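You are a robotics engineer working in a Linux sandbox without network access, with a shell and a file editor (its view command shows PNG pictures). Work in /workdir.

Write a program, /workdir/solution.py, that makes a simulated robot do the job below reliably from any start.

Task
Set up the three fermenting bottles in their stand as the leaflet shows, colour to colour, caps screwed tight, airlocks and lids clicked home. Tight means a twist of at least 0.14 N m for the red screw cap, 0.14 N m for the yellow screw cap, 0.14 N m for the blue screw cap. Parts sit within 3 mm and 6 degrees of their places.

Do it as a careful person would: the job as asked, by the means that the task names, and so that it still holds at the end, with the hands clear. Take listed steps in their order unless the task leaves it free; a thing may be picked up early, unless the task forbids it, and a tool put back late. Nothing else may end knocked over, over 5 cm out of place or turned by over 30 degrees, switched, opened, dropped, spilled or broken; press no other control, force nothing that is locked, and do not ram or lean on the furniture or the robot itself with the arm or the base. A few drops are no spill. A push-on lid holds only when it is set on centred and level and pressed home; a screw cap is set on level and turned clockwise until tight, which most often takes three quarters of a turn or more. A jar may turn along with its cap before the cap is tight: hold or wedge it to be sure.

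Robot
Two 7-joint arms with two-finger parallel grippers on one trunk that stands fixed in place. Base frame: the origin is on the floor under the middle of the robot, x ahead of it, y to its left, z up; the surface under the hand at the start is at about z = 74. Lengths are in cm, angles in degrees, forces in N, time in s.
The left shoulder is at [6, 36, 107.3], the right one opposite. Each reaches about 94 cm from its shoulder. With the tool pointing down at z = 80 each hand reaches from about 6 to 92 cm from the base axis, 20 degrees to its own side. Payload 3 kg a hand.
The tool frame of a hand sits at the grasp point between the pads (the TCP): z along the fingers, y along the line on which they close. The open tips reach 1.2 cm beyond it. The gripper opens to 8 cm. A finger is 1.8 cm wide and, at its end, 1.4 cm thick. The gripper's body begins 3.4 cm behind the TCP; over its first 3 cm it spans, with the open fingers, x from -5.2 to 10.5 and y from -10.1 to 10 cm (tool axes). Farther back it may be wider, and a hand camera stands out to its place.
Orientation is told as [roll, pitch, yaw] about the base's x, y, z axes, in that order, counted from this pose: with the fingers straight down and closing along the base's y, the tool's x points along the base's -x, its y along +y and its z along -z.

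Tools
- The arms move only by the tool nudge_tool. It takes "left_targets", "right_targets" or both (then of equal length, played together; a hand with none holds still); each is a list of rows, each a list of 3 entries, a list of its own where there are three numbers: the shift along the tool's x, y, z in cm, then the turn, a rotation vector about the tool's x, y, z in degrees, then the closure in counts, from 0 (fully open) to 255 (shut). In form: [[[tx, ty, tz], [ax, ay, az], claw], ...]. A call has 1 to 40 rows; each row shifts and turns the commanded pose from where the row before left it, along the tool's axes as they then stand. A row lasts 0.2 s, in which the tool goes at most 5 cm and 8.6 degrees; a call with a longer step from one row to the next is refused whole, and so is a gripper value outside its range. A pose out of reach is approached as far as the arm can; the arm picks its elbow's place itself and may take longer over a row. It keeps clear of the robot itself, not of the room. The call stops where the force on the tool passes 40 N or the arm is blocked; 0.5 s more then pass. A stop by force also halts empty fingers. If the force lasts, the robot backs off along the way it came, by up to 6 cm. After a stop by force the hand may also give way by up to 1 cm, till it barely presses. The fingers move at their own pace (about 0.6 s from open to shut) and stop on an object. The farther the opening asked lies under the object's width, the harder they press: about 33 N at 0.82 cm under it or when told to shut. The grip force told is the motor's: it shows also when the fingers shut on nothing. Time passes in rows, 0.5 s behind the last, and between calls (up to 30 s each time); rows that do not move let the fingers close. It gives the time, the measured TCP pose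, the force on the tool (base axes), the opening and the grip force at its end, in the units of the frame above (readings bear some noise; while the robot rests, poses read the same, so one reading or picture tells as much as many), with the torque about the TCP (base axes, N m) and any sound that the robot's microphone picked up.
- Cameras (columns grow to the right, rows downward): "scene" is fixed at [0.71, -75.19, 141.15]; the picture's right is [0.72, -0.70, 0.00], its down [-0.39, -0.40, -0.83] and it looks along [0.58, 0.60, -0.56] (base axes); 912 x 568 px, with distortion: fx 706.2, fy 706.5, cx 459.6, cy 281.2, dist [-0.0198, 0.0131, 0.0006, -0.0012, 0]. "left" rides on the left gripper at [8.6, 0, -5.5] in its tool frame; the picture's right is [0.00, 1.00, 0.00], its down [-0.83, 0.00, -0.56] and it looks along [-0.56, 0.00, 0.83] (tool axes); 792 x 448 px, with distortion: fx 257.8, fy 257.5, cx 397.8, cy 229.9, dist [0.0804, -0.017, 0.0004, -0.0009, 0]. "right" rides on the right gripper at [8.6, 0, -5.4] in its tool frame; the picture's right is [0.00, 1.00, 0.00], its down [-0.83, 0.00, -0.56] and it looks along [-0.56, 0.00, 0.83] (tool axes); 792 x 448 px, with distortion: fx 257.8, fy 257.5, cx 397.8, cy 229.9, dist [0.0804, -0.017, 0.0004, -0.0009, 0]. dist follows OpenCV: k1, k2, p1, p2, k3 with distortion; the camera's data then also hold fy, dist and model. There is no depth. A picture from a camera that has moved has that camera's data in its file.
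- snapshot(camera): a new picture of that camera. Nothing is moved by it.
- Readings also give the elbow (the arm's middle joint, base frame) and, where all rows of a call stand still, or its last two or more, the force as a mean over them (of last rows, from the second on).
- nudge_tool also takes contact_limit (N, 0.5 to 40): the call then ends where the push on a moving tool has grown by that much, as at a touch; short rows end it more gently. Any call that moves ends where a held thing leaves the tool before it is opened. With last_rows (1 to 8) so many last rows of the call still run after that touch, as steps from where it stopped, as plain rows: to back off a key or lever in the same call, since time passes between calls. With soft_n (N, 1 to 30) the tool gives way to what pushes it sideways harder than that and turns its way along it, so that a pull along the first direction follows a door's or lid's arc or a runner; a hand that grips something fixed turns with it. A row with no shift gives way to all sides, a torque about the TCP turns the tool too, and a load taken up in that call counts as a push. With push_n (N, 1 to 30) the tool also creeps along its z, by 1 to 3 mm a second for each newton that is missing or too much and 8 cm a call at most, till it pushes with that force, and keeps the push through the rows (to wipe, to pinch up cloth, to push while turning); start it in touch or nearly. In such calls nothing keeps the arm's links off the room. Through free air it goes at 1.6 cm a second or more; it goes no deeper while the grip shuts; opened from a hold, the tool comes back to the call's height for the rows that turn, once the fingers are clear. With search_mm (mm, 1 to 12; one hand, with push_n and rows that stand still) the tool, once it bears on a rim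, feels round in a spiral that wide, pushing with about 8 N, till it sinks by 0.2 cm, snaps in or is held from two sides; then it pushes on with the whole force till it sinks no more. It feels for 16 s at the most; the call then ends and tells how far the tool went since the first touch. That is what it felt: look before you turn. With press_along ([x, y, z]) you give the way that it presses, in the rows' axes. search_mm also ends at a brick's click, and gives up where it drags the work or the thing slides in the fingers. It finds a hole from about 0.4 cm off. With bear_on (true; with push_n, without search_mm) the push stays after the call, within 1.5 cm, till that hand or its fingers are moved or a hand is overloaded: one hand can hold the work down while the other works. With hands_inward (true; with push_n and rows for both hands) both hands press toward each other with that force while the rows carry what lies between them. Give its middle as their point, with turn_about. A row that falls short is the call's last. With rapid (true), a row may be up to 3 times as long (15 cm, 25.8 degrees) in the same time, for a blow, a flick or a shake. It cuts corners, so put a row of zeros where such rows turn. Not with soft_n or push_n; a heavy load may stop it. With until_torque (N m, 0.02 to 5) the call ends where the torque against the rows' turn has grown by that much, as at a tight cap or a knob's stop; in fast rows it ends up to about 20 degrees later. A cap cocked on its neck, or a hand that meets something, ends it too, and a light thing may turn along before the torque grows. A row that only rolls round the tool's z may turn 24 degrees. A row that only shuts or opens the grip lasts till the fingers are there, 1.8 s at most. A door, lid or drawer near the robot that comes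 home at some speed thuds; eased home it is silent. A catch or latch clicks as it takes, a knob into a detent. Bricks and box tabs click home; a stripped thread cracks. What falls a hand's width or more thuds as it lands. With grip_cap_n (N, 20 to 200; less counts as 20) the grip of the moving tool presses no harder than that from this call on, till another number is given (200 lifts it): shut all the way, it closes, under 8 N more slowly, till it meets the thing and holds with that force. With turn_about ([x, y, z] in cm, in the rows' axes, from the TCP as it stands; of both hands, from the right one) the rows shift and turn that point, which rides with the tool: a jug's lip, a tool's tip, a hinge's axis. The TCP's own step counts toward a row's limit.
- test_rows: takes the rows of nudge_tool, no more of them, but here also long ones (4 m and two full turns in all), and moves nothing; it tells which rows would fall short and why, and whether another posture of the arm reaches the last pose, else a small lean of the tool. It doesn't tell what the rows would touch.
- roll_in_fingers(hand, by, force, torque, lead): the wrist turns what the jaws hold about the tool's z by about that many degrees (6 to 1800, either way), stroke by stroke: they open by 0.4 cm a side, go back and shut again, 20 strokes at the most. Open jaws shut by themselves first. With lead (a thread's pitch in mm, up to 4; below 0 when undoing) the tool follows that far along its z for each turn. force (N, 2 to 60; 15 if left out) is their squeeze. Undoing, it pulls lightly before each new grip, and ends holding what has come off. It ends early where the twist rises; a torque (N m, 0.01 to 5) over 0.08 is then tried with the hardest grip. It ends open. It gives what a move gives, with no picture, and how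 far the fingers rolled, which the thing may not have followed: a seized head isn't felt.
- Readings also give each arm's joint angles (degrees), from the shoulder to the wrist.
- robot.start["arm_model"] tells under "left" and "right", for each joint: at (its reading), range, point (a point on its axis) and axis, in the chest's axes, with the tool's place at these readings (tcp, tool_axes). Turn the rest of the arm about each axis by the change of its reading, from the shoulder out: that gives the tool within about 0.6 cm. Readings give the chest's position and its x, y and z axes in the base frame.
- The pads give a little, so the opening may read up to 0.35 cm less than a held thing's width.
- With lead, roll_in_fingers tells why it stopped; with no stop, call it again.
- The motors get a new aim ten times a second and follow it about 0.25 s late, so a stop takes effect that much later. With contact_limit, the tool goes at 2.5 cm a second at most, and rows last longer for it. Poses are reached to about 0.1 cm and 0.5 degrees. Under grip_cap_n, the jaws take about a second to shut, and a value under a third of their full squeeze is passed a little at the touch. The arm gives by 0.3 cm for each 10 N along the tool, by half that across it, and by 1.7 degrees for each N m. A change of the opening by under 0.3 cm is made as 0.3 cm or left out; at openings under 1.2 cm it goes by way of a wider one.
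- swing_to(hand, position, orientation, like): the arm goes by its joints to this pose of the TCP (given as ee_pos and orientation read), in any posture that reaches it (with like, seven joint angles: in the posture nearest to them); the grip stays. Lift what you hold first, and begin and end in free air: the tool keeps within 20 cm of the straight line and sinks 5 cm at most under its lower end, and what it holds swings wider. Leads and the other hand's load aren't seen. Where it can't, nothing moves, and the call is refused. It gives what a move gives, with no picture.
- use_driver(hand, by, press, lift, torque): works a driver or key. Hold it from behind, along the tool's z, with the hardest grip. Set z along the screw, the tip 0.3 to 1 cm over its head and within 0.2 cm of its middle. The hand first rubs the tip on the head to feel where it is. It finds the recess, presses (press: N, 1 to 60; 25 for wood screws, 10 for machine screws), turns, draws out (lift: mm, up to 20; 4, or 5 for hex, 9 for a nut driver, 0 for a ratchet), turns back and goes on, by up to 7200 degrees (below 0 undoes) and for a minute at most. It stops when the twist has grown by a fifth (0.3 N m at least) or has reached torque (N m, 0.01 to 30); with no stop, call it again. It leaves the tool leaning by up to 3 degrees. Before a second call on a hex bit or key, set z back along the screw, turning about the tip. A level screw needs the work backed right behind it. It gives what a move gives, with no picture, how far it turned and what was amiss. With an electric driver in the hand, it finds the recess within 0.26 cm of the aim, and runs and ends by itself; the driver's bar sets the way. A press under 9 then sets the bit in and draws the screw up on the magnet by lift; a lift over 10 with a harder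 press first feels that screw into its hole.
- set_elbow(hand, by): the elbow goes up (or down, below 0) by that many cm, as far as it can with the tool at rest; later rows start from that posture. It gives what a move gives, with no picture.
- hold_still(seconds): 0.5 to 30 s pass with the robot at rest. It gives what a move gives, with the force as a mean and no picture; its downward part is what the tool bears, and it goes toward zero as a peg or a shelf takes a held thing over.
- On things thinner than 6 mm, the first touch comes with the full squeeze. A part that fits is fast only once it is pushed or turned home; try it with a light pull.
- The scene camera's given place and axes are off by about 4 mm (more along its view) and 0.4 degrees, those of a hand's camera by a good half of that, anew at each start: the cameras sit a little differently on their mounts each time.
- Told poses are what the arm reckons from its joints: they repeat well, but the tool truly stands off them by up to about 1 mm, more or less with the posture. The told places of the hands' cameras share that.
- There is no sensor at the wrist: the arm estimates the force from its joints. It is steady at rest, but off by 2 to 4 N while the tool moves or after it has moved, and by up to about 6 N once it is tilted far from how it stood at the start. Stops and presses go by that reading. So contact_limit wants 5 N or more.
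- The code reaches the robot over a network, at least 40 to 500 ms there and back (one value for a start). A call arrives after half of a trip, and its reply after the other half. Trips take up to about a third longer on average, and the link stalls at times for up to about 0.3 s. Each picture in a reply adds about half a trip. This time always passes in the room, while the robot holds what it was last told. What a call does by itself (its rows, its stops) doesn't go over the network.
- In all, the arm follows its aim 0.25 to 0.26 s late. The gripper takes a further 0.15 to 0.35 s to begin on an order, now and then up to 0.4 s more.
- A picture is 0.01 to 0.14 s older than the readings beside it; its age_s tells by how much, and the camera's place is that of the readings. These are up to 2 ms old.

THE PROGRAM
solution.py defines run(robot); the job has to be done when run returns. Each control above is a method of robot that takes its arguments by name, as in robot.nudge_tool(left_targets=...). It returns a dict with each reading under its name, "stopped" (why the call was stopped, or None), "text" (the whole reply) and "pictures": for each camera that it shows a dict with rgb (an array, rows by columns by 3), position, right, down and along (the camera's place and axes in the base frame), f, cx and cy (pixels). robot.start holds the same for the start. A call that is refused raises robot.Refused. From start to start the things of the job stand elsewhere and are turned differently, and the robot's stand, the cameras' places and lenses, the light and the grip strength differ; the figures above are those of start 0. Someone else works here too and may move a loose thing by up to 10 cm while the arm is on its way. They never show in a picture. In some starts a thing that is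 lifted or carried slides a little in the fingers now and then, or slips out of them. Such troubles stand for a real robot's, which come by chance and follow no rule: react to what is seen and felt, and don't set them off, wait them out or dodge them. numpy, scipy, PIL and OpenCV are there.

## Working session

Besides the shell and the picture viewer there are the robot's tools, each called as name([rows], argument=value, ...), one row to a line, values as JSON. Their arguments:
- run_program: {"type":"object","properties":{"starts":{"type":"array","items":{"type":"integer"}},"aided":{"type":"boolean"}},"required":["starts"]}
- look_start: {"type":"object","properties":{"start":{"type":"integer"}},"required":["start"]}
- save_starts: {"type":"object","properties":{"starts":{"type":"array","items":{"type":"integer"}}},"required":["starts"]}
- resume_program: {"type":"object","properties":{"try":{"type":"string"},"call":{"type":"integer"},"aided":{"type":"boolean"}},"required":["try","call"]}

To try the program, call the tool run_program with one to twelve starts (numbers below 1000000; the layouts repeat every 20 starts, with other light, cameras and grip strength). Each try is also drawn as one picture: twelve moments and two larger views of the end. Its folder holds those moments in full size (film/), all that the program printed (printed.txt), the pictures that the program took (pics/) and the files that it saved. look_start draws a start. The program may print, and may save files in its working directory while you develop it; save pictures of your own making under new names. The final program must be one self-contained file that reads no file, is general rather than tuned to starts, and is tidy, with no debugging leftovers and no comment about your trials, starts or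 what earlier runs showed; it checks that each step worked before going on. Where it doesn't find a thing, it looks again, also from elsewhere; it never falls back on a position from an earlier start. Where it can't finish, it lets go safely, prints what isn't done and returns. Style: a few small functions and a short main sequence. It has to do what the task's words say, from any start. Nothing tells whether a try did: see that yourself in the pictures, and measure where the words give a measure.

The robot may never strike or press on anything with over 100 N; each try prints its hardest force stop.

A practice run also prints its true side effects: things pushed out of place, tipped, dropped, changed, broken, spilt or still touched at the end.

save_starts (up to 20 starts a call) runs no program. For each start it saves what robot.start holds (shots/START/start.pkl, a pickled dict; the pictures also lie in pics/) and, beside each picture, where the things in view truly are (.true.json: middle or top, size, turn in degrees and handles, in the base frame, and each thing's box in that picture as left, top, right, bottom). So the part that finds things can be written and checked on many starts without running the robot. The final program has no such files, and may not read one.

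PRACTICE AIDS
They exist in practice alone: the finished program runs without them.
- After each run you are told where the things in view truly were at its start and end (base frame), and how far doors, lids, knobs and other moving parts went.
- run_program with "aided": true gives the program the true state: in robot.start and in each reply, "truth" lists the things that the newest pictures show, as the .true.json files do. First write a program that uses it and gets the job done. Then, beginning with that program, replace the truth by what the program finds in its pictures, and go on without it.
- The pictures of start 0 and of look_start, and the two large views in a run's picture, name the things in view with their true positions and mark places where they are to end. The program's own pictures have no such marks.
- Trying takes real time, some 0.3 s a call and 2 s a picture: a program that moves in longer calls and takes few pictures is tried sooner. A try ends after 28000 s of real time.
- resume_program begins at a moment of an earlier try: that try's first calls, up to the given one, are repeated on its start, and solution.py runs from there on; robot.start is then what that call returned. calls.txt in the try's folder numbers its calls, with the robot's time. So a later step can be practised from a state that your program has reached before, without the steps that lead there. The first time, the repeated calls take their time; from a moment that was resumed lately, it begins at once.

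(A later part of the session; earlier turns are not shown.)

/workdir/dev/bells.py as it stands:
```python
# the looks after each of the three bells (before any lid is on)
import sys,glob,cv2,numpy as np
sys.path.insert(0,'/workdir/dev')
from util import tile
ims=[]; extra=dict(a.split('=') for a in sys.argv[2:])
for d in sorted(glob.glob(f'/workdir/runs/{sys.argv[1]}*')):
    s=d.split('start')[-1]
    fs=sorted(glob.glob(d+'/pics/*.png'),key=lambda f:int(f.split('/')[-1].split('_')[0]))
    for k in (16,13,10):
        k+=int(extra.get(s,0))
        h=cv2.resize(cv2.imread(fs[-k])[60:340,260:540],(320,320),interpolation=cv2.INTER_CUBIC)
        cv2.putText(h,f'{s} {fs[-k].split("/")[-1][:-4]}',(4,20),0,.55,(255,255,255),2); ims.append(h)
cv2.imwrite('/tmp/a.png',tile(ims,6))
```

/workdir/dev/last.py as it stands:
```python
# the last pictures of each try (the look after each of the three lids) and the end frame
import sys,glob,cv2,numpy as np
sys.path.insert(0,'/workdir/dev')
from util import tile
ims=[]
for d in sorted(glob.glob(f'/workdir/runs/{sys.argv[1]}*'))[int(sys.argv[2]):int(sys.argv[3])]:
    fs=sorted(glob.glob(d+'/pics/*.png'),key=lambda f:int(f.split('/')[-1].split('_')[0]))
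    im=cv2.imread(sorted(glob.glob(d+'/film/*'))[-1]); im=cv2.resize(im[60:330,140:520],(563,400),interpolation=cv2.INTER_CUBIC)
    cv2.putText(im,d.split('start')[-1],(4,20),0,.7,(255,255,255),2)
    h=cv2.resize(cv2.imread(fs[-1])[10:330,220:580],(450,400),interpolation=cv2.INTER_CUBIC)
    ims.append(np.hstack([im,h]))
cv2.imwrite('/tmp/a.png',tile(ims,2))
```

View /tmp/a.png

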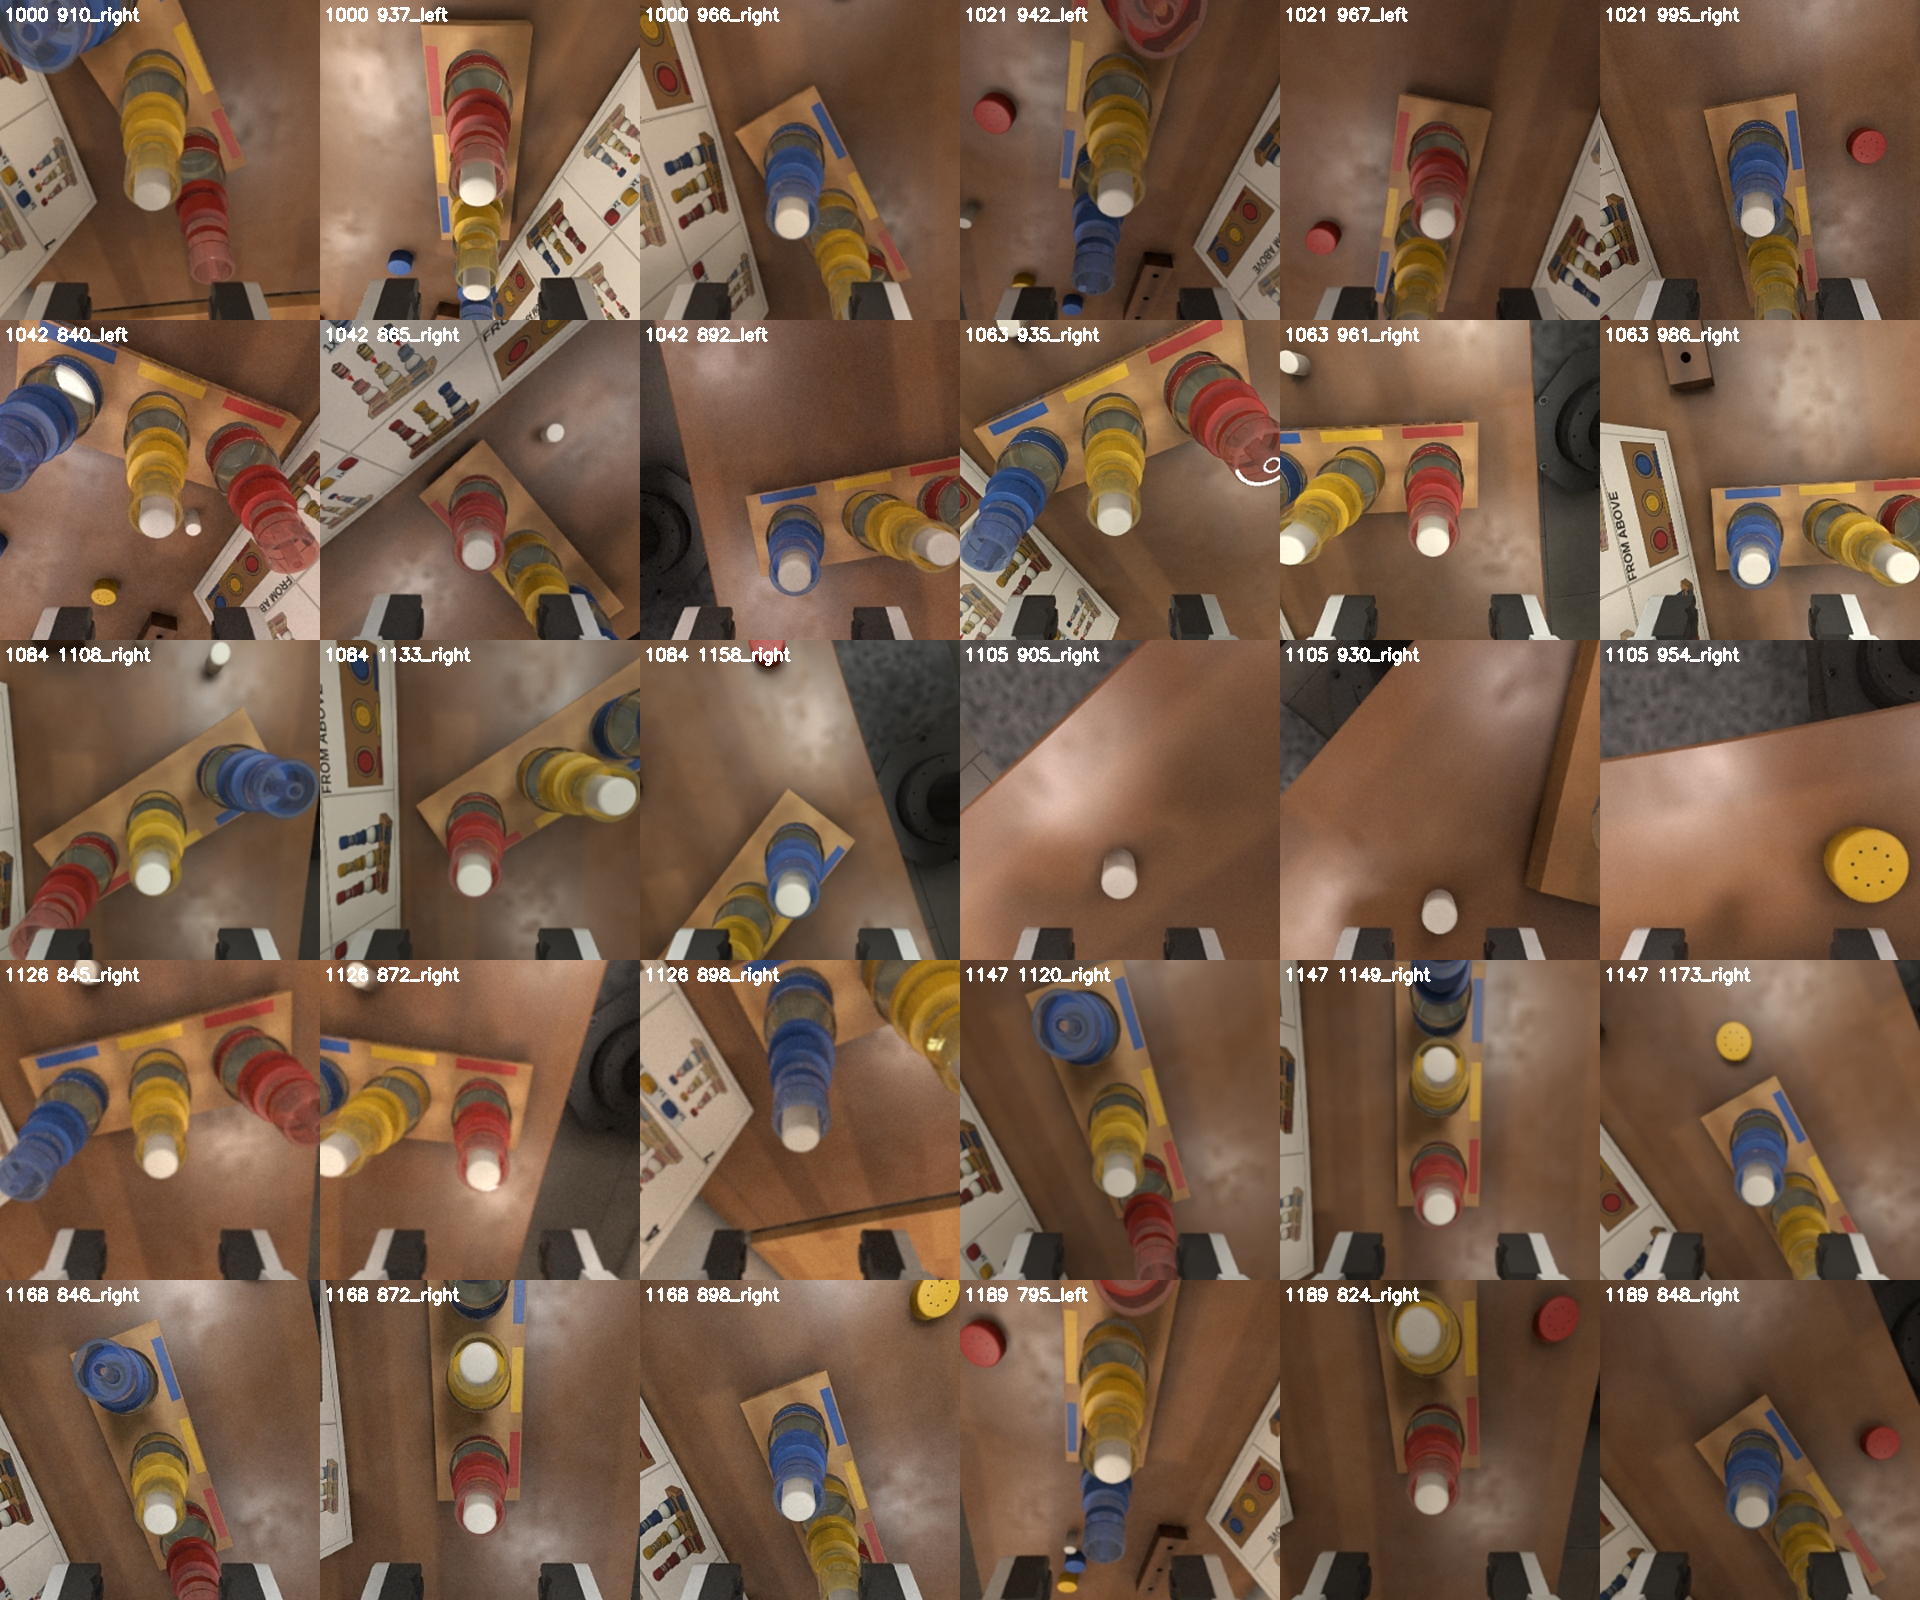

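```bash
cd /workdir && for s in 1147 1084 1063; do ls runs/044_start$s/pics/*.png | xargs -n1 basename | sed 's/.png//' | sort -n | tr '\n' ' '; echo; echo; done
```

```text
000_left 000_right 000_scene 009_left 011_left 014_left 016_left 021_right 024_right 026_right 029_right 031_right 033_right 040_left 044_left 047_left 051_left 054_left 058_left 066_right 069_right 073_right 076_right 080_right 083_right 095_right 123_left 135_left 141_left 155_right 166_right 173_right 182_right 193_right 200_right 209_right 220_right 227_right 236_right 247_right 254_right 267_left 278_left 284_left 297_right 308_right 313_right 318_right 323_right 329_right 334_right 339_right 344_right 366_left 368_left 371_left 373_left 377_right 379_right 381_right 383_right 385_right 387_right 398_right 409_right 414_right 419_right 424_right 432_right 440_right 551_right 565_left 575_left 581_left 588_left 674_left 688_right 698_right 705_right 712_right 821_right 829_right 851_right 870_left 873_left 875_left 877_left 881_right 883_right 885_right 887_right 889_right 891_right 899_left 913_right 923_right 934_right 942_right 967_left 984_left 986_left 988_left 990_left 994_right 996_right 998_right 1000_right 1002_right 1004_right 1011_left 1019_left 1030_left 1042_left 1053_right 1075_right 1085_right 1096_right 1104_right 1114_right 1120_right 1133_right 1143_right 1149_right 1157_right 1167_right 1173_right 1181_right 1191_right 1202_right 1210_right 1220_right 1231_right 1239_right 1249_right 1259_right 

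000_left 000_right 000_scene 008_left 010_left 013_left 015_left 020_right 023_right 025_right 028_right 030_right 033_right 039_left 043_left 046_left 050_left 053_left 057_left 065_right 068_right 072_right 075_right 079_right 082_right 094_left 106_left 113_left 122_left 133_left 140_left 149_left 166_left 168_left 170_left 172_left 177_right 179_right 181_right 183_right 185_right 188_right 196_left 203_left 231_right 242_right 248_right 260_right 270_right 277_right 286_right 297_right 304_right 313_right 324_right 330_right 341_left 351_left 363_left 365_left 367_left 369_left 374_right 376_right 378_right 380_right 382_right 384_right 392_left 401_left 412_left 418_left 429_right 537_right 549_left 561_left 563_left 566_left 568_left 572_right 574_right 576_right 578_right 580_right 582_right 591_right 603_left 614_left 620_left 627_left 710_left 723_right 733_right 739_right 744_right 749_right 754_right 759_right 764_right 769_right 792_left 794_left 796_left 798_left 802_right 804_right 806_right 808_right 810_right 812_right 823_right 833_right 839_right 849_left 932_left 944_right 957_right 968_right 976_right 1002_left 1015_left 1026_left 1039_right 1061_right 1071_right 1081_right 1090_right 1100_right 1108_right 1117_right 1127_right 1133_right 1142_right 1152_right 1158_right 1167_right 1178_right 1189_right 1198_right 1208_right 1218_right 1227_right 1237_right 1247_right 

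000_left 000_right 000_scene 009_left 011_left 014_left 016_left 021_right 024_right 026_right 029_right 031_right 033_right 040_left 044_left 047_left 051_left 054_left 058_left 066_right 069_right 073_right 076_right 080_right 083_right 096_left 108_left 115_left 124_left 135_left 142_left 151_left 162_left 169_left 178_left 189_left 195_left 204_left 215_left 221_left 234_right 244_right 250_right 257_right 269_left 282_left 284_left 286_left 288_left 293_right 295_right 297_right 299_right 301_right 303_right 310_left 322_right 332_right 339_right 345_right 430_right 442_left 452_left 457_left 462_left 467_left 473_left 480_left 487_left 597_left 606_left 617_left 623_left 633_right 748_right 756_right 769_right 780_right 792_right 817_left 827_left 840_left 853_right 880_left 890_left 905_left 919_right 929_right 935_right 944_right 955_right 961_right 970_right 980_right 986_right 995_right 1006_right 1018_right 1027_right 1037_right 1047_right 1056_right 1066_right 1078_right 
```

run_program(starts=[1210,1231,1252,1273,1294,1315,1336,1357,1378,1399])

```text
start 1210: the program ran to its end; ended at 1464 s after 894 calls; force stops 0; side effects: none; picture: runs/045_start1210/film.png
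truly, at the start (base frame, cm): bottle stand middle [61.3, 4.3, 75.5], turned -177.0 degrees; red brew bottle middle [82.3, 30.7, 80.3], turned 63.0 degrees; red neck ring middle [71.1, 33.7, 74.5], turned 73.0 degrees; airlock bell middle [55.0, -12.8, 75.5], turned -44.0 degrees; yellow brew bottle middle [68.3, 19.3, 80.3], turned 84.0 degrees; yellow neck ring middle [59.9, 21.0, 74.5], turned -54.0 degrees; airlock bell middle [52.7, -7.1, 75.5], turned 41.0 degrees; blue brew bottle middle [50.7, 24.5, 80.3], turned 106.0 degrees; blue neck ring middle [64.2, 40.4, 74.5], turned -166.0 degrees; airlock bell middle [47.5, -19.0, 75.5], turned -95.0 degrees; red screw cap middle [63.7, 28.4, 75.1], turned -100.0 degrees; red airlock middle [47.0, -25.5, 75.5], turned 144.0 degrees; red vented lid middle [60.1, -34.5, 75.0], turned -178.0 degrees; yellow screw cap middle [55.7, 13.9, 75.1], turned 14.0 degrees; yellow airlock middle [63.6, -44.9, 75.5], turned 86.0 degrees; yellow vented lid middle [79.1, -42.3, 75.0], turned 109.0 degrees
truly, at the end (base frame, cm): bottle stand middle [61.3, 4.1, 75.5], turned -177.0 degrees; red brew bottle middle [69.4, 4.5, 81.3], turned 90.0 degrees; red neck ring middle [69.4, 4.4, 85.2], turned -178.0 degrees; airlock bell middle [69.4, 4.4, 91.6], turned -24.0 degrees; yellow brew bottle middle [61.3, 4.2, 81.3], turned 122.0 degrees; yellow neck ring middle [61.3, 4.1, 85.2], turned -58.0 degrees; airlock bell middle [53.4, 3.7, 91.6], turned 80.0 degrees; blue brew bottle middle [53.2, 3.7, 81.3], turned 138.0 degrees; blue neck ring middle [53.2, 3.6, 85.2], turned -66.0 degrees; airlock bell middle [61.3, 4.2, 91.6], turned -60.0 degrees; red screw cap middle [69.4, 4.5, 87.4], turned 177.0 degrees; red airlock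 middle [69.4, 4.5, 89.8], turned -70.0 degrees; red vented lid middle [69.4, 4.5, 92.6], turned -68.0 degrees; yellow screw cap middle [61.3, 4.2, 87.4], turned -77.0 degrees; yellow airlock middle [61.3, 4.2, 89.8], turned -90.0 degrees; yellow vented lid middle [61.3, 4.2, 92.6], turned 59.0 degrees
the yellow cap is tight (0.24 N m)
the red cap is tight (0.21 N m)
the blue cap is tight (0.28 N m)
something is in the way of the red airlock; looking again

start 1231: the program ran to its end; ended at 1994 s after 1055 calls; force stops 0; side effects: none; picture: runs/045_start1231/film.png
truly, at the start (base frame, cm): bottle stand middle [60.7, -3.9, 75.5], turned -140.0 degrees; red brew bottle middle [52.6, 15.5, 80.3], turned -178.0 degrees; red neck ring middle [74.7, 42.9, 74.5], turned 20.0 degrees; airlock bell middle [53.4, -26.7, 75.5], turned 44.0 degrees; yellow brew bottle middle [58.9, 40.1, 80.3], turned 103.0 degrees; yellow neck ring middle [60.6, 14.3, 74.5], turned 60.0 degrees; airlock bell middle [50.2, -20.1, 75.5], turned -78.0 degrees; blue brew bottle middle [84.7, 35.7, 80.3], turned -26.0 degrees; blue neck ring middle [70.1, 20.5, 74.5], turned -146.0 degrees; airlock bell middle [72.1, -18.7, 75.5], turned -15.0 degrees; red screw cap middle [53.0, 27.9, 75.1], turned 179.0 degrees; red airlock middle [53.1, -39.2, 75.5], turned -156.0 degrees; red vented lid middle [63.6, -35.9, 75.0], turned -61.0 degrees; yellow screw cap middle [48.6, 37.3, 75.1], turned -65.0 degrees; yellow airlock middle [51.7, -32.0, 75.5], turned -176.0 degrees; yellow vented lid middle [65.3, -19.5, 75.0], turned 27.0 degrees
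truly, at the end (base frame, cm): bottle stand middle [60.8, -3.9, 75.5], turned -140.0 degrees; red brew bottle middle [67.0, 1.1, 81.3], turned -92.0 degrees; red neck ring middle [67.0, 1.1, 85.2], turned 71.0 degrees; yellow brew bottle middle [60.9, -3.9, 81.3], turned 150.0 degrees; yellow neck ring middle [60.9, -4.0, 85.2], turned 162.0 degrees; blue brew bottle middle [54.8, -9.1, 81.3], turned 6.0 degrees; blue neck ring middle [54.8, -9.1, 85.2], turned -19.0 degrees; airlock bell middle [61.0, -4.0, 91.6], turned 25.0 degrees; red screw cap middle [67.0, 1.1, 87.4], turned 25.0 degrees; red airlock middle [67.0, 1.1, 89.8], turned 62.0 degrees; red vented lid middle [67.0, 1.1, 92.6], turned 1.0 degrees; yellow screw cap middle [60.9, -3.9, 87.4], turned 133.0 degrees; yellow airlock middle [60.9, -3.9, 89.8], turned -64.0 degrees; yellow vented lid middle [60.9, -3.9, 92.6], turned 117.0 degrees; blue screw cap middle [54.8, -9.1, 87.4], turned 67.0 degrees; blue airlock middle [54.8, -9.1, 89.8], turned 93.0 degrees
the yellow cap is tight (0.25 N m)
the red cap is tight (0.26 N m)
the blue cap is not where it was; looking again
the blue cap is tight (0.30 N m)
the yellow airlock slipped out of the fingers; looking again
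the blue airlock slipped out of the fingers; looking again

start 1252: the program ran to its end; ended at 1473 s after 972 calls; force stops 0; side effects: none; picture: runs/045_start1252/film.png
truly, at the start (base frame, cm): bottle stand middle [52.9, -2.9, 75.5], turned -175.0 degrees; red brew bottle middle [58.0, 8.7, 80.3], turned 81.0 degrees; red neck ring middle [43.6, 42.2, 74.5], turned 104.0 degrees; airlock bell middle [53.5, -25.6, 75.5], turned 166.0 degrees; yellow brew bottle middle [64.6, 33.4, 80.3], turned -70.0 degrees; yellow neck ring middle [42.9, 34.0, 74.5], turned -102.0 degrees; airlock bell middle [44.9, -35.1, 75.5], turned -50.0 degrees; blue brew bottle middle [62.0, 23.9, 80.3], turned 162.0 degrees; blue neck ring middle [48.5, 20.1, 74.5], turned 3.0 degrees; airlock bell middle [49.8, -37.2, 75.5], turned 140.0 degrees; red screw cap middle [65.4, 13.8, 75.1], turned 76.0 degrees; red airlock middle [79.9, -40.3, 75.5], turned -159.0 degrees; red vented lid middle [47.7, -12.9, 75.0], turned -159.0 degrees; yellow screw cap middle [54.3, 34.4, 75.1], turned -167.0 degrees; yellow airlock middle [57.7, -47.2, 75.5], turned -173.0 degrees; yellow vented lid middle [76.9, -33.5, 75.0], turned 177.0 degrees
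truly, at the end (base frame, cm): bottle stand middle [52.9, -3.0, 75.5], turned -176.0 degrees; red brew bottle middle [60.9, -2.5, 81.3], turned -139.0 degrees; red neck ring middle [60.9, -2.6, 85.2], turned -98.0 degrees; airlock bell middle [53.1, -3.0, 91.6], turned -134.0 degrees; yellow brew bottle middle [53.0, -3.1, 81.3], turned -38.0 degrees; yellow neck ring middle [53.0, -3.1, 85.2], turned -32.0 degrees; airlock bell middle [45.0, -3.6, 91.6], turned 29.0 degrees; blue brew bottle middle [45.0, -3.6, 81.3], turned -161.0 degrees; blue neck ring middle [45.0, -3.6, 85.2], turned 50.0 degrees; red screw cap middle [60.9, -2.5, 87.4], turned 78.0 degrees; red airlock middle [60.9, -2.5, 89.8], turned 48.0 degrees; red vented lid middle [60.9, -2.5, 92.6], turned -8.0 degrees; yellow screw cap middle [53.0, -3.1, 87.4], turned 60.0 degrees; yellow airlock middle [53.0, -3.1, 89.8], turned -80.0 degrees; yellow vented lid middle [53.0, -3.1, 92.6], turned 176.0 degrees; blue screw cap middle [45.0, -3.6, 87.4], turned 39.0 degrees
the yellow cap is not where it was; looking again
the yellow cap is tight (0.22 N m)
the red cap is tight (0.26 N m)
the blue cap is tight (0.30 N m)

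start 1273: the program ran to its end; ended at 1773 s after 1071 calls; force stops 0; side effects: none; picture: runs/045_start1273/film.png
truly, at the start (base frame, cm): bottle stand middle [46.3, -12.4, 75.5], turned -36.0 degrees; red brew bottle middle [47.6, 22.6, 80.3], turned 94.0 degrees; red neck ring middle [48.7, 35.3, 74.5], turned 89.0 degrees; airlock bell middle [70.3, -47.7, 75.5], turned -9.0 degrees; yellow brew bottle middle [64.9, 36.6, 80.3], turned -164.0 degrees; yellow neck ring middle [56.5, 10.8, 74.5], turned 134.0 degrees; airlock bell middle [54.2, -33.2, 75.5], turned -129.0 degrees; blue brew bottle middle [68.5, 21.7, 80.3], turned 49.0 degrees; blue neck ring middle [58.9, 20.3, 74.5], turned -99.0 degrees; airlock bell middle [62.5, -5.9, 75.5], turned 74.0 degrees; red screw cap middle [50.9, 29.0, 75.1], turned -89.0 degrees; red airlock middle [57.5, -42.5, 75.5], turned 66.0 degrees; red vented lid middle [47.9, -33.7, 75.0], turned -83.0 degrees; yellow screw cap middle [38.7, 15.8, 75.1], turned 106.0 degrees; yellow airlock middle [49.7, -45.3, 75.5], turned 42.0 degrees; yellow vented lid middle [43.4, -27.5, 75.0], turned 152.0 degrees
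truly, at the end (base frame, cm): bottle stand middle [46.4, -12.4, 75.5], turned -37.0 degrees; red brew bottle middle [40.0, -7.6, 81.3], turned -101.0 degrees; red neck ring middle [40.1, -7.6, 85.2], turned -105.0 degrees; airlock bell middle [46.4, -12.4, 91.6], turned 61.0 degrees; yellow brew bottle middle [46.5, -12.4, 81.3], turned -26.0 degrees; yellow neck ring middle [46.5, -12.4, 85.2], turned -161.0 degrees; airlock bell middle [40.0, -7.6, 91.6], turned -35.0 degrees; blue brew bottle middle [52.7, -17.2, 81.3], turned 178.0 degrees; blue neck ring middle [52.6, -17.3, 85.2], turned 58.0 degrees; airlock bell middle [52.6, -17.3, 91.6], turned -38.0 degrees; red screw cap middle [40.0, -7.6, 87.4], turned -125.0 degrees; red airlock middle [40.0, -7.6, 89.8], turned 83.0 degrees; red vented lid middle [40.0, -7.6, 92.6], turned 8.0 degrees; yellow screw cap middle [46.5, -12.4, 87.4], turned 24.0 degrees; yellow airlock middle [46.5, -12.4, 89.8], turned -80.0 degrees; yellow vented lid middle [46.5, -12.4, 92.6], turned -178.0 degrees
the fingers missed the yellow ring; looking again
the yellow cap is tight (0.27 N m)
the red cap is tight (0.25 N m)
the blue cap is tight (0.32 N m)
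something is in the way of the red airlock; looking again

start 1294: the program ran to its end; ended at 1412 s after 942 calls; force stops 0; side effects: none; picture: runs/045_start1294/film.png
truly, at the start (base frame, cm): bottle stand middle [49.6, -11.4, 75.5], turned 102.0 degrees; red brew bottle middle [58.0, 16.3, 80.3], turned 165.0 degrees; red neck ring middle [39.0, 11.0, 74.5], turned -156.0 degrees; airlock bell middle [45.0, -29.1, 75.5], turned 24.0 degrees; yellow brew bottle middle [36.7, 28.8, 80.3], turned -178.0 degrees; yellow neck ring middle [36.6, -19.9, 74.5], turned 35.0 degrees; airlock bell middle [69.6, -36.2, 75.5], turned 96.0 degrees; blue brew bottle middle [71.5, 23.8, 80.3], turned -56.0 degrees; blue neck ring middle [51.2, 7.7, 74.5], turned -116.0 degrees; airlock bell middle [43.9, -49.6, 75.5], turned 129.0 degrees; red screw cap middle [60.7, 3.0, 75.1], turned -88.0 degrees; red airlock middle [49.7, -44.0, 75.5], turned -2.0 degrees; red vented lid middle [39.1, -55.8, 75.0], turned -157.0 degrees; yellow screw cap middle [36.4, -8.5, 75.1], turned -81.0 degrees; yellow airlock middle [54.6, -36.6, 75.5], turned 151.0 degrees; yellow vented lid middle [38.7, -39.5, 75.0], turned 51.0 degrees
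truly, at the end (base frame, cm): bottle stand middle [49.8, -11.6, 75.5], turned 102.0 degrees; red brew bottle middle [51.5, -19.4, 81.3], turned -156.0 degrees; red neck ring middle [51.4, -19.4, 85.2], turned -96.0 degrees; airlock bell middle [51.6, -19.4, 91.6], turned 143.0 degrees; yellow brew bottle middle [49.9, -11.6, 81.3], turned -177.0 degrees; yellow neck ring middle [49.9, -11.7, 85.2], turned 129.0 degrees; airlock bell middle [48.3, -3.9, 91.6], turned 127.0 degrees; blue brew bottle middle [48.2, -3.8, 81.3], turned 91.0 degrees; blue neck ring middle [48.2, -3.9, 85.2], turned 62.0 degrees; airlock bell middle [50.0, -11.6, 91.6], turned -161.0 degrees; red screw cap middle [51.5, -19.4, 87.4], turned 81.0 degrees; red airlock middle [51.5, -19.4, 89.8], turned -55.0 degrees; red vented lid middle [51.5, -19.4, 92.6], turned -58.0 degrees; yellow screw cap middle [49.9, -11.6, 87.4], turned 125.0 degrees; yellow airlock middle [49.9, -11.6, 89.8], turned -35.0 degrees; yellow vented lid middle [49.9, -11.6, 92.6], turned 121.0 degrees
the yellow cap is not where it was; looking again
the yellow cap is tight (0.26 N m)
the red cap is tight (0.28 N m)
the blue cap is tight (0.29 N m)

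start 1315: the program ran to its end; ended at 1565 s after 1005 calls; force stops 0; side effects: none; picture: runs/045_start1315/film.png
truly, at the start (base frame, cm): bottle stand middle [57.3, -11.7, 75.5], turned -86.0 degrees; red brew bottle middle [75.3, 19.6, 80.3], turned -98.0 degrees; red neck ring middle [55.2, 16.4, 74.5], turned -58.0 degrees; airlock bell middle [60.1, -34.2, 75.5], turned 51.0 degrees; yellow brew bottle middle [67.9, 28.7, 80.3], turned 151.0 degrees; yellow neck ring middle [44.1, 29.9, 74.5], turned -179.0 degrees; airlock bell middle [47.5, -41.9, 75.5], turned 77.0 degrees; blue brew bottle middle [52.3, 7.8, 80.3], turned -96.0 degrees; blue neck ring middle [44.7, 11.4, 74.5], turned -65.0 degrees; airlock bell middle [76.5, -46.1, 75.5], turned -42.0 degrees; red screw cap middle [58.1, 29.4, 75.1], turned 104.0 degrees; red airlock middle [54.9, -47.9, 75.5], turned -160.0 degrees; red vented lid middle [67.7, -11.6, 75.0], turned 174.0 degrees; yellow screw cap middle [77.5, 28.2, 75.1], turned 89.0 degrees; yellow airlock middle [74.2, -37.6, 75.5], turned 114.0 degrees; yellow vented lid middle [67.5, -30.6, 75.0], turned -146.0 degrees
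truly, at the end (base frame, cm): bottle stand middle [57.3, -11.9, 75.5], turned -86.0 degrees; red brew bottle middle [56.9, -4.0, 81.3], turned -73.0 degrees; red neck ring middle [56.9, -4.0, 85.2], turned -50.0 degrees; yellow brew bottle middle [57.4, -11.9, 81.3], turned -158.0 degrees; yellow neck ring middle [57.4, -11.9, 85.2], turned -147.0 degrees; blue brew bottle middle [57.8, -20.0, 81.3], turned -28.0 degrees; blue neck ring middle [57.8, -19.9, 85.2], turned 10.0 degrees; airlock bell middle [57.3, -11.8, 91.6], turned -12.0 degrees; red screw cap middle [56.9, -4.0, 87.4], turned -120.0 degrees; red airlock middle [56.9, -4.0, 89.8], turned 48.0 degrees; red vented lid middle [56.9, -4.0, 92.6], turned 85.0 degrees; yellow screw cap middle [57.4, -11.9, 87.4], turned -41.0 degrees; yellow airlock middle [57.4, -11.9, 89.8], turned -40.0 degrees; yellow vented lid middle [57.4, -11.9, 92.6], turned -77.0 degrees; blue screw cap middle [57.8, -20.0, 87.4], turned 95.0 degrees; blue airlock middle [57.8, -20.0, 89.8], turned -14.0 degrees
the yellow cap is tight (0.27 N m)
the red cap is tight (0.25 N m)
the blue cap is tight (0.25 N m)
something is in the way of the blue airlock; looking again
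no hand could grasp the blue airlock; looking again

start 1336: the program ran to its end; ended at 1809 s after 1018 calls; force stops 0; side effects: none; picture: runs/045_start1336/film.png
truly, at the start (base frame, cm): bottle stand middle [58.0, 2.9, 75.5], turned -89.0 degrees; red brew bottle middle [74.9, 44.7, 80.3], turned -65.0 degrees; red neck ring middle [42.1, 42.8, 74.5], turned 175.0 degrees; airlock bell middle [54.6, -20.4, 75.5], turned 71.0 degrees; yellow brew bottle middle [58.4, 36.5, 80.3], turned 147.0 degrees; yellow neck ring middle [67.5, 4.2, 74.5], turned 161.0 degrees; airlock bell middle [42.7, -2.6, 75.5], turned 82.0 degrees; blue brew bottle middle [45.9, 8.3, 80.3], turned 76.0 degrees; blue neck ring middle [77.0, 30.8, 74.5], turned 135.0 degrees; airlock bell middle [48.7, -26.8, 75.5], turned 124.0 degrees; red screw cap middle [48.2, -3.3, 75.1], turned -135.0 degrees; red airlock middle [75.4, -25.2, 75.5], turned 75.0 degrees; red vented lid middle [53.7, -36.5, 75.0], turned 142.0 degrees; yellow screw cap middle [65.0, 23.2, 75.1], turned 123.0 degrees; yellow airlock middle [46.3, -17.9, 75.5], turned -70.0 degrees; yellow vented lid middle [66.2, -17.1, 75.0], turned 117.0 degrees
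truly, at the end (base frame, cm): bottle stand middle [56.7, -3.0, 75.5], turned -90.0 degrees; red brew bottle middle [56.8, 5.0, 81.3], turned -39.0 degrees; red neck ring middle [56.7, 5.0, 85.2], turned -79.0 degrees; yellow brew bottle middle [56.8, -3.1, 81.3], turned -157.0 degrees; yellow neck ring middle [56.8, -3.1, 85.2], turned 177.0 degrees; blue brew bottle middle [56.8, -11.1, 81.3], turned 125.0 degrees; blue neck ring middle [56.8, -11.2, 85.2], turned -146.0 degrees; red screw cap middle [56.8, 5.0, 87.4], turned -159.0 degrees; red airlock middle [56.8, 5.0, 89.8], turned 87.0 degrees; red vented lid middle [56.8, 5.0, 92.6], turned -138.0 degrees; yellow screw cap middle [56.8, -3.1, 87.4], turned -13.0 degrees; yellow airlock middle [56.8, -3.1, 89.8], turned 53.0 degrees; yellow vented lid middle [56.8, -3.1, 92.6], turned 47.0 degrees; blue screw cap middle [56.8, -11.1, 87.4], turned 127.0 degrees; blue airlock middle [56.8, -11.1, 89.8], turned -69.0 degrees; blue vented lid middle [56.8, -11.1, 92.6], turned 7.0 degrees
the seat of the yellow bottle is not where it was; looking again
the yellow cap is tight (0.30 N m)
the red cap is tight (0.28 N m)
the blue cap is tight (0.22 N m)

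start 1357: the program ran to its end; ended at 1506 s after 977 calls; force stops 0; side effects: none; picture: runs/045_start1357/film.png
truly, at the start (base frame, cm): bottle stand middle [46.7, -20.2, 75.5], turned -91.0 degrees; red brew bottle middle [63.0, 7.8, 80.3], turned -140.0 degrees; red neck ring middle [33.5, -12.3, 74.5], turned 122.0 degrees; airlock bell middle [56.0, -32.9, 75.5], turned -111.0 degrees; yellow brew bottle middle [67.9, 20.7, 80.3], turned -6.0 degrees; yellow neck ring middle [56.1, -26.7, 74.5], turned 115.0 degrees; airlock bell middle [50.4, -55.6, 75.5], turned -15.0 degrees; blue brew bottle middle [40.1, 3.4, 80.3], turned -1.0 degrees; blue neck ring middle [53.9, 0.8, 74.5], turned 29.0 degrees; airlock bell middle [50.6, -48.0, 75.5], turned 153.0 degrees; red screw cap middle [54.9, 10.7, 75.1], turned 143.0 degrees; red airlock middle [48.1, -41.5, 75.5], turned -116.0 degrees; red vented lid middle [37.5, -19.9, 75.0], turned 123.0 degrees; yellow screw cap middle [49.2, 18.9, 75.1], turned -53.0 degrees; yellow airlock middle [66.5, -67.3, 75.5], turned 23.0 degrees; yellow vented lid middle [32.7, -60.3, 75.0], turned -26.0 degrees
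truly, at the end (base frame, cm): bottle stand middle [46.7, -20.3, 75.5], turned -91.0 degrees; red brew bottle middle [46.9, -12.5, 81.3], turned -171.0 degrees; red neck ring middle [46.9, -12.5, 85.2], turned 81.0 degrees; airlock bell middle [46.8, -28.4, 91.6], turned -61.0 degrees; yellow brew bottle middle [46.8, -20.3, 81.3], turned 135.0 degrees; yellow neck ring middle [46.9, -20.3, 85.2], turned -23.0 degrees; airlock bell middle [46.8, -20.2, 91.6], turned 65.0 degrees; blue brew bottle middle [46.7, -28.4, 81.3], turned 51.0 degrees; blue neck ring middle [46.7, -28.4, 85.2], turned 146.0 degrees; red screw cap middle [46.9, -12.5, 87.4], turned -8.0 degrees; red airlock middle [46.9, -12.5, 89.8], turned 48.0 degrees; red vented lid middle [46.9, -12.5, 92.6], turned 53.0 degrees; yellow screw cap middle [46.8, -20.3, 87.4], turned -92.0 degrees; yellow airlock middle [46.8, -20.3, 89.8], turned -32.0 degrees; yellow vented lid middle [46.8, -20.3, 92.6], turned 54.0 degrees; blue screw cap middle [46.7, -28.4, 87.4], turned -3.0 degrees
the yellow cap is tight (0.34 N m)
the red cap is tight (0.23 N m)
the blue cap is tight (0.25 N m)

start 1378: the program ran to its end; ended at 1495 s after 918 calls; force stops 0; side effects: none; picture: runs/045_start1378/film.png
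truly, at the start (base frame, cm): bottle stand middle [55.7, 5.4, 75.5], turned -89.0 degrees; red brew bottle middle [71.9, 27.5, 80.3], turned 10.0 degrees; red neck ring middle [65.3, 12.1, 74.5], turned -77.0 degrees; airlock bell middle [73.6, -44.4, 75.5], turned -30.0 degrees; yellow brew bottle middle [43.3, 38.3, 80.3], turned -55.0 degrees; yellow neck ring middle [44.6, 29.6, 74.5], turned -33.0 degrees; airlock bell middle [68.0, -22.2, 75.5], turned 166.0 degrees; blue brew bottle middle [67.5, 39.8, 80.3], turned -179.0 degrees; blue neck ring middle [57.3, 39.6, 74.5], turned 158.0 degrees; airlock bell middle [42.4, -6.5, 75.5], turned 85.0 degrees; red screw cap middle [42.9, 8.9, 75.1], turned -79.0 degrees; red airlock middle [75.7, -28.6, 75.5], turned 85.0 degrees; red vented lid middle [52.7, -48.2, 75.0], turned -73.0 degrees; yellow screw cap middle [57.4, 32.0, 75.1], turned 45.0 degrees; yellow airlock middle [44.3, -17.3, 75.5], turned 113.0 degrees; yellow vented lid middle [55.1, -15.1, 75.0], turned 60.0 degrees
truly, at the end (base frame, cm): bottle stand middle [55.7, 5.3, 75.5], turned -89.0 degrees; red brew bottle middle [55.7, 13.4, 81.3], turned 85.0 degrees; red neck ring middle [55.7, 13.5, 85.2], turned -59.0 degrees; airlock bell middle [55.6, 5.3, 91.6], turned 71.0 degrees; yellow brew bottle middle [55.6, 5.2, 81.3], turned -35.0 degrees; yellow neck ring middle [55.6, 5.2, 85.2], turned 18.0 degrees; airlock bell middle [55.9, -2.7, 91.6], turned -172.0 degrees; blue brew bottle middle [55.9, -2.7, 81.3], turned -127.0 degrees; blue neck ring middle [55.8, -2.7, 85.2], turned -160.0 degrees; airlock bell middle [55.7, 13.3, 91.6], turned 36.0 degrees; red screw cap middle [55.7, 13.4, 87.4], turned -85.0 degrees; red airlock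 middle [55.7, 13.4, 89.8], turned 84.0 degrees; red vented lid middle [55.7, 13.4, 92.6], turned 57.0 degrees; yellow screw cap middle [55.6, 5.2, 87.4], turned -105.0 degrees; yellow airlock middle [55.6, 5.2, 89.8], turned -40.0 degrees; yellow vented lid middle [55.6, 5.2, 92.6], turned 90.0 degrees
the yellow cap is tight (0.26 N m)
the red cap is tight (0.22 N m)
the blue cap is tight (0.38 N m)
the white bell is not where it was; looking again

start 1399: the program ran to its end; ended at 1470 s after 890 calls; force stops 0; side effects: none; picture: runs/045_start1399/film.png
truly, at the start (base frame, cm): bottle stand middle [50.4, -4.4, 75.5], turned -178.0 degrees; red brew bottle middle [52.1, 16.7, 80.3], turned -106.0 degrees; red neck ring middle [35.2, 22.8, 74.5], turned 114.0 degrees; airlock bell middle [52.6, -16.3, 75.5], turned 127.0 degrees; yellow brew bottle middle [65.8, 19.7, 80.3], turned -144.0 degrees; yellow neck ring middle [62.1, 8.7, 74.5], turned -136.0 degrees; airlock bell middle [43.9, -21.9, 75.5], turned -141.0 degrees; blue brew bottle middle [43.4, 22.2, 80.3], turned 77.0 degrees; blue neck ring middle [50.9, 28.1, 74.5], turned 9.0 degrees; airlock bell middle [60.2, -32.2, 75.5], turned -127.0 degrees; red screw cap middle [74.2, 11.9, 75.1], turned 133.0 degrees; red airlock middle [57.6, -22.6, 75.5], turned -3.0 degrees; red vented lid middle [49.6, -28.4, 75.0], turned 72.0 degrees; yellow screw cap middle [45.5, 8.6, 75.1], turned 133.0 degrees; yellow airlock middle [53.5, -38.0, 75.5], turned -63.0 degrees; yellow vented lid middle [46.6, -45.0, 75.0], turned -71.0 degrees
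truly, at the end (base frame, cm): bottle stand middle [50.6, -4.5, 75.5], turned -179.0 degrees; red brew bottle middle [58.7, -4.3, 81.3], turned -64.0 degrees; red neck ring middle [58.7, -4.3, 85.2], turned 124.0 degrees; yellow brew bottle middle [50.6, -4.5, 81.3], turned -87.0 degrees; yellow neck ring middle [50.6, -4.5, 85.2], turned -119.0 degrees; airlock bell middle [50.4, -4.4, 91.6], turned -131.0 degrees; blue brew bottle middle [42.6, -4.6, 81.3], turned -161.0 degrees; blue neck ring middle [42.6, -4.6, 85.2], turned 91.0 degrees; red screw cap middle [58.7, -4.3, 87.4], turned 76.0 degrees; red airlock middle [58.7, -4.3, 89.8], turned 79.0 degrees; red vented lid middle [58.7, -4.3, 92.6], turned 92.0 degrees; yellow screw cap middle [50.6, -4.5, 87.4], turned 28.0 degrees; yellow airlock middle [50.6, -4.5, 89.8], turned -80.0 degrees; yellow vented lid middle [50.6, -4.5, 92.6], turned -22.0 degrees; blue screw cap middle [42.6, -4.6, 87.4], turned -84.0 degrees; blue airlock middle [42.6, -4.6, 89.8], turned -100.0 degrees
the yellow cap is tight (0.26 N m)
the red cap is tight (0.26 N m)
the blue cap is tight (0.25 N m)
```

```bash
cd /workdir && python dev/last.py 045 0 10 && cp /tmp/a.png /tmp/end.png && python dev/bells.py 045 && cp /tmp/a.png /tmp/bells.png && md5sum solution.py runs/04[45]*/solution.py | cut -c1-32 | sort | uniq -c; ls runs/045_start1336/pics/*.png | xargs -n1 basename | sed 's/.png//' | sort -n | head -50 | tr '\n' ' '; ls runs/045_start1336/film
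```

```text
     21 5d7c11adc3d26e4b4dce54533193fcc3
000_left 000_right 000_scene 009_left 011_left 014_left 016_left 021_right 024_right 026_right 029_right 031_right 034_right 040_left 044_left 047_left 051_left 054_left 058_left 066_right 070_right 073_right 077_right 080_right 084_right 097_right 124_left 135_left 155_left 157_left 160_left 162_left 166_right 169_right 171_right 173_right 175_right 177_right 188_left 199_left 206_left 215_left 226_left 234_left 243_left 254_left 260_left 273_right 284_right 291_right 00_0s.png
01_49s.png
02_88s.png
03_177s.png
04_286s.png
05_417s.png
06_642s.png
07_842s.png
08_1038s.png
09_1278s.png
10_1495s.png
11_1809s.png
```

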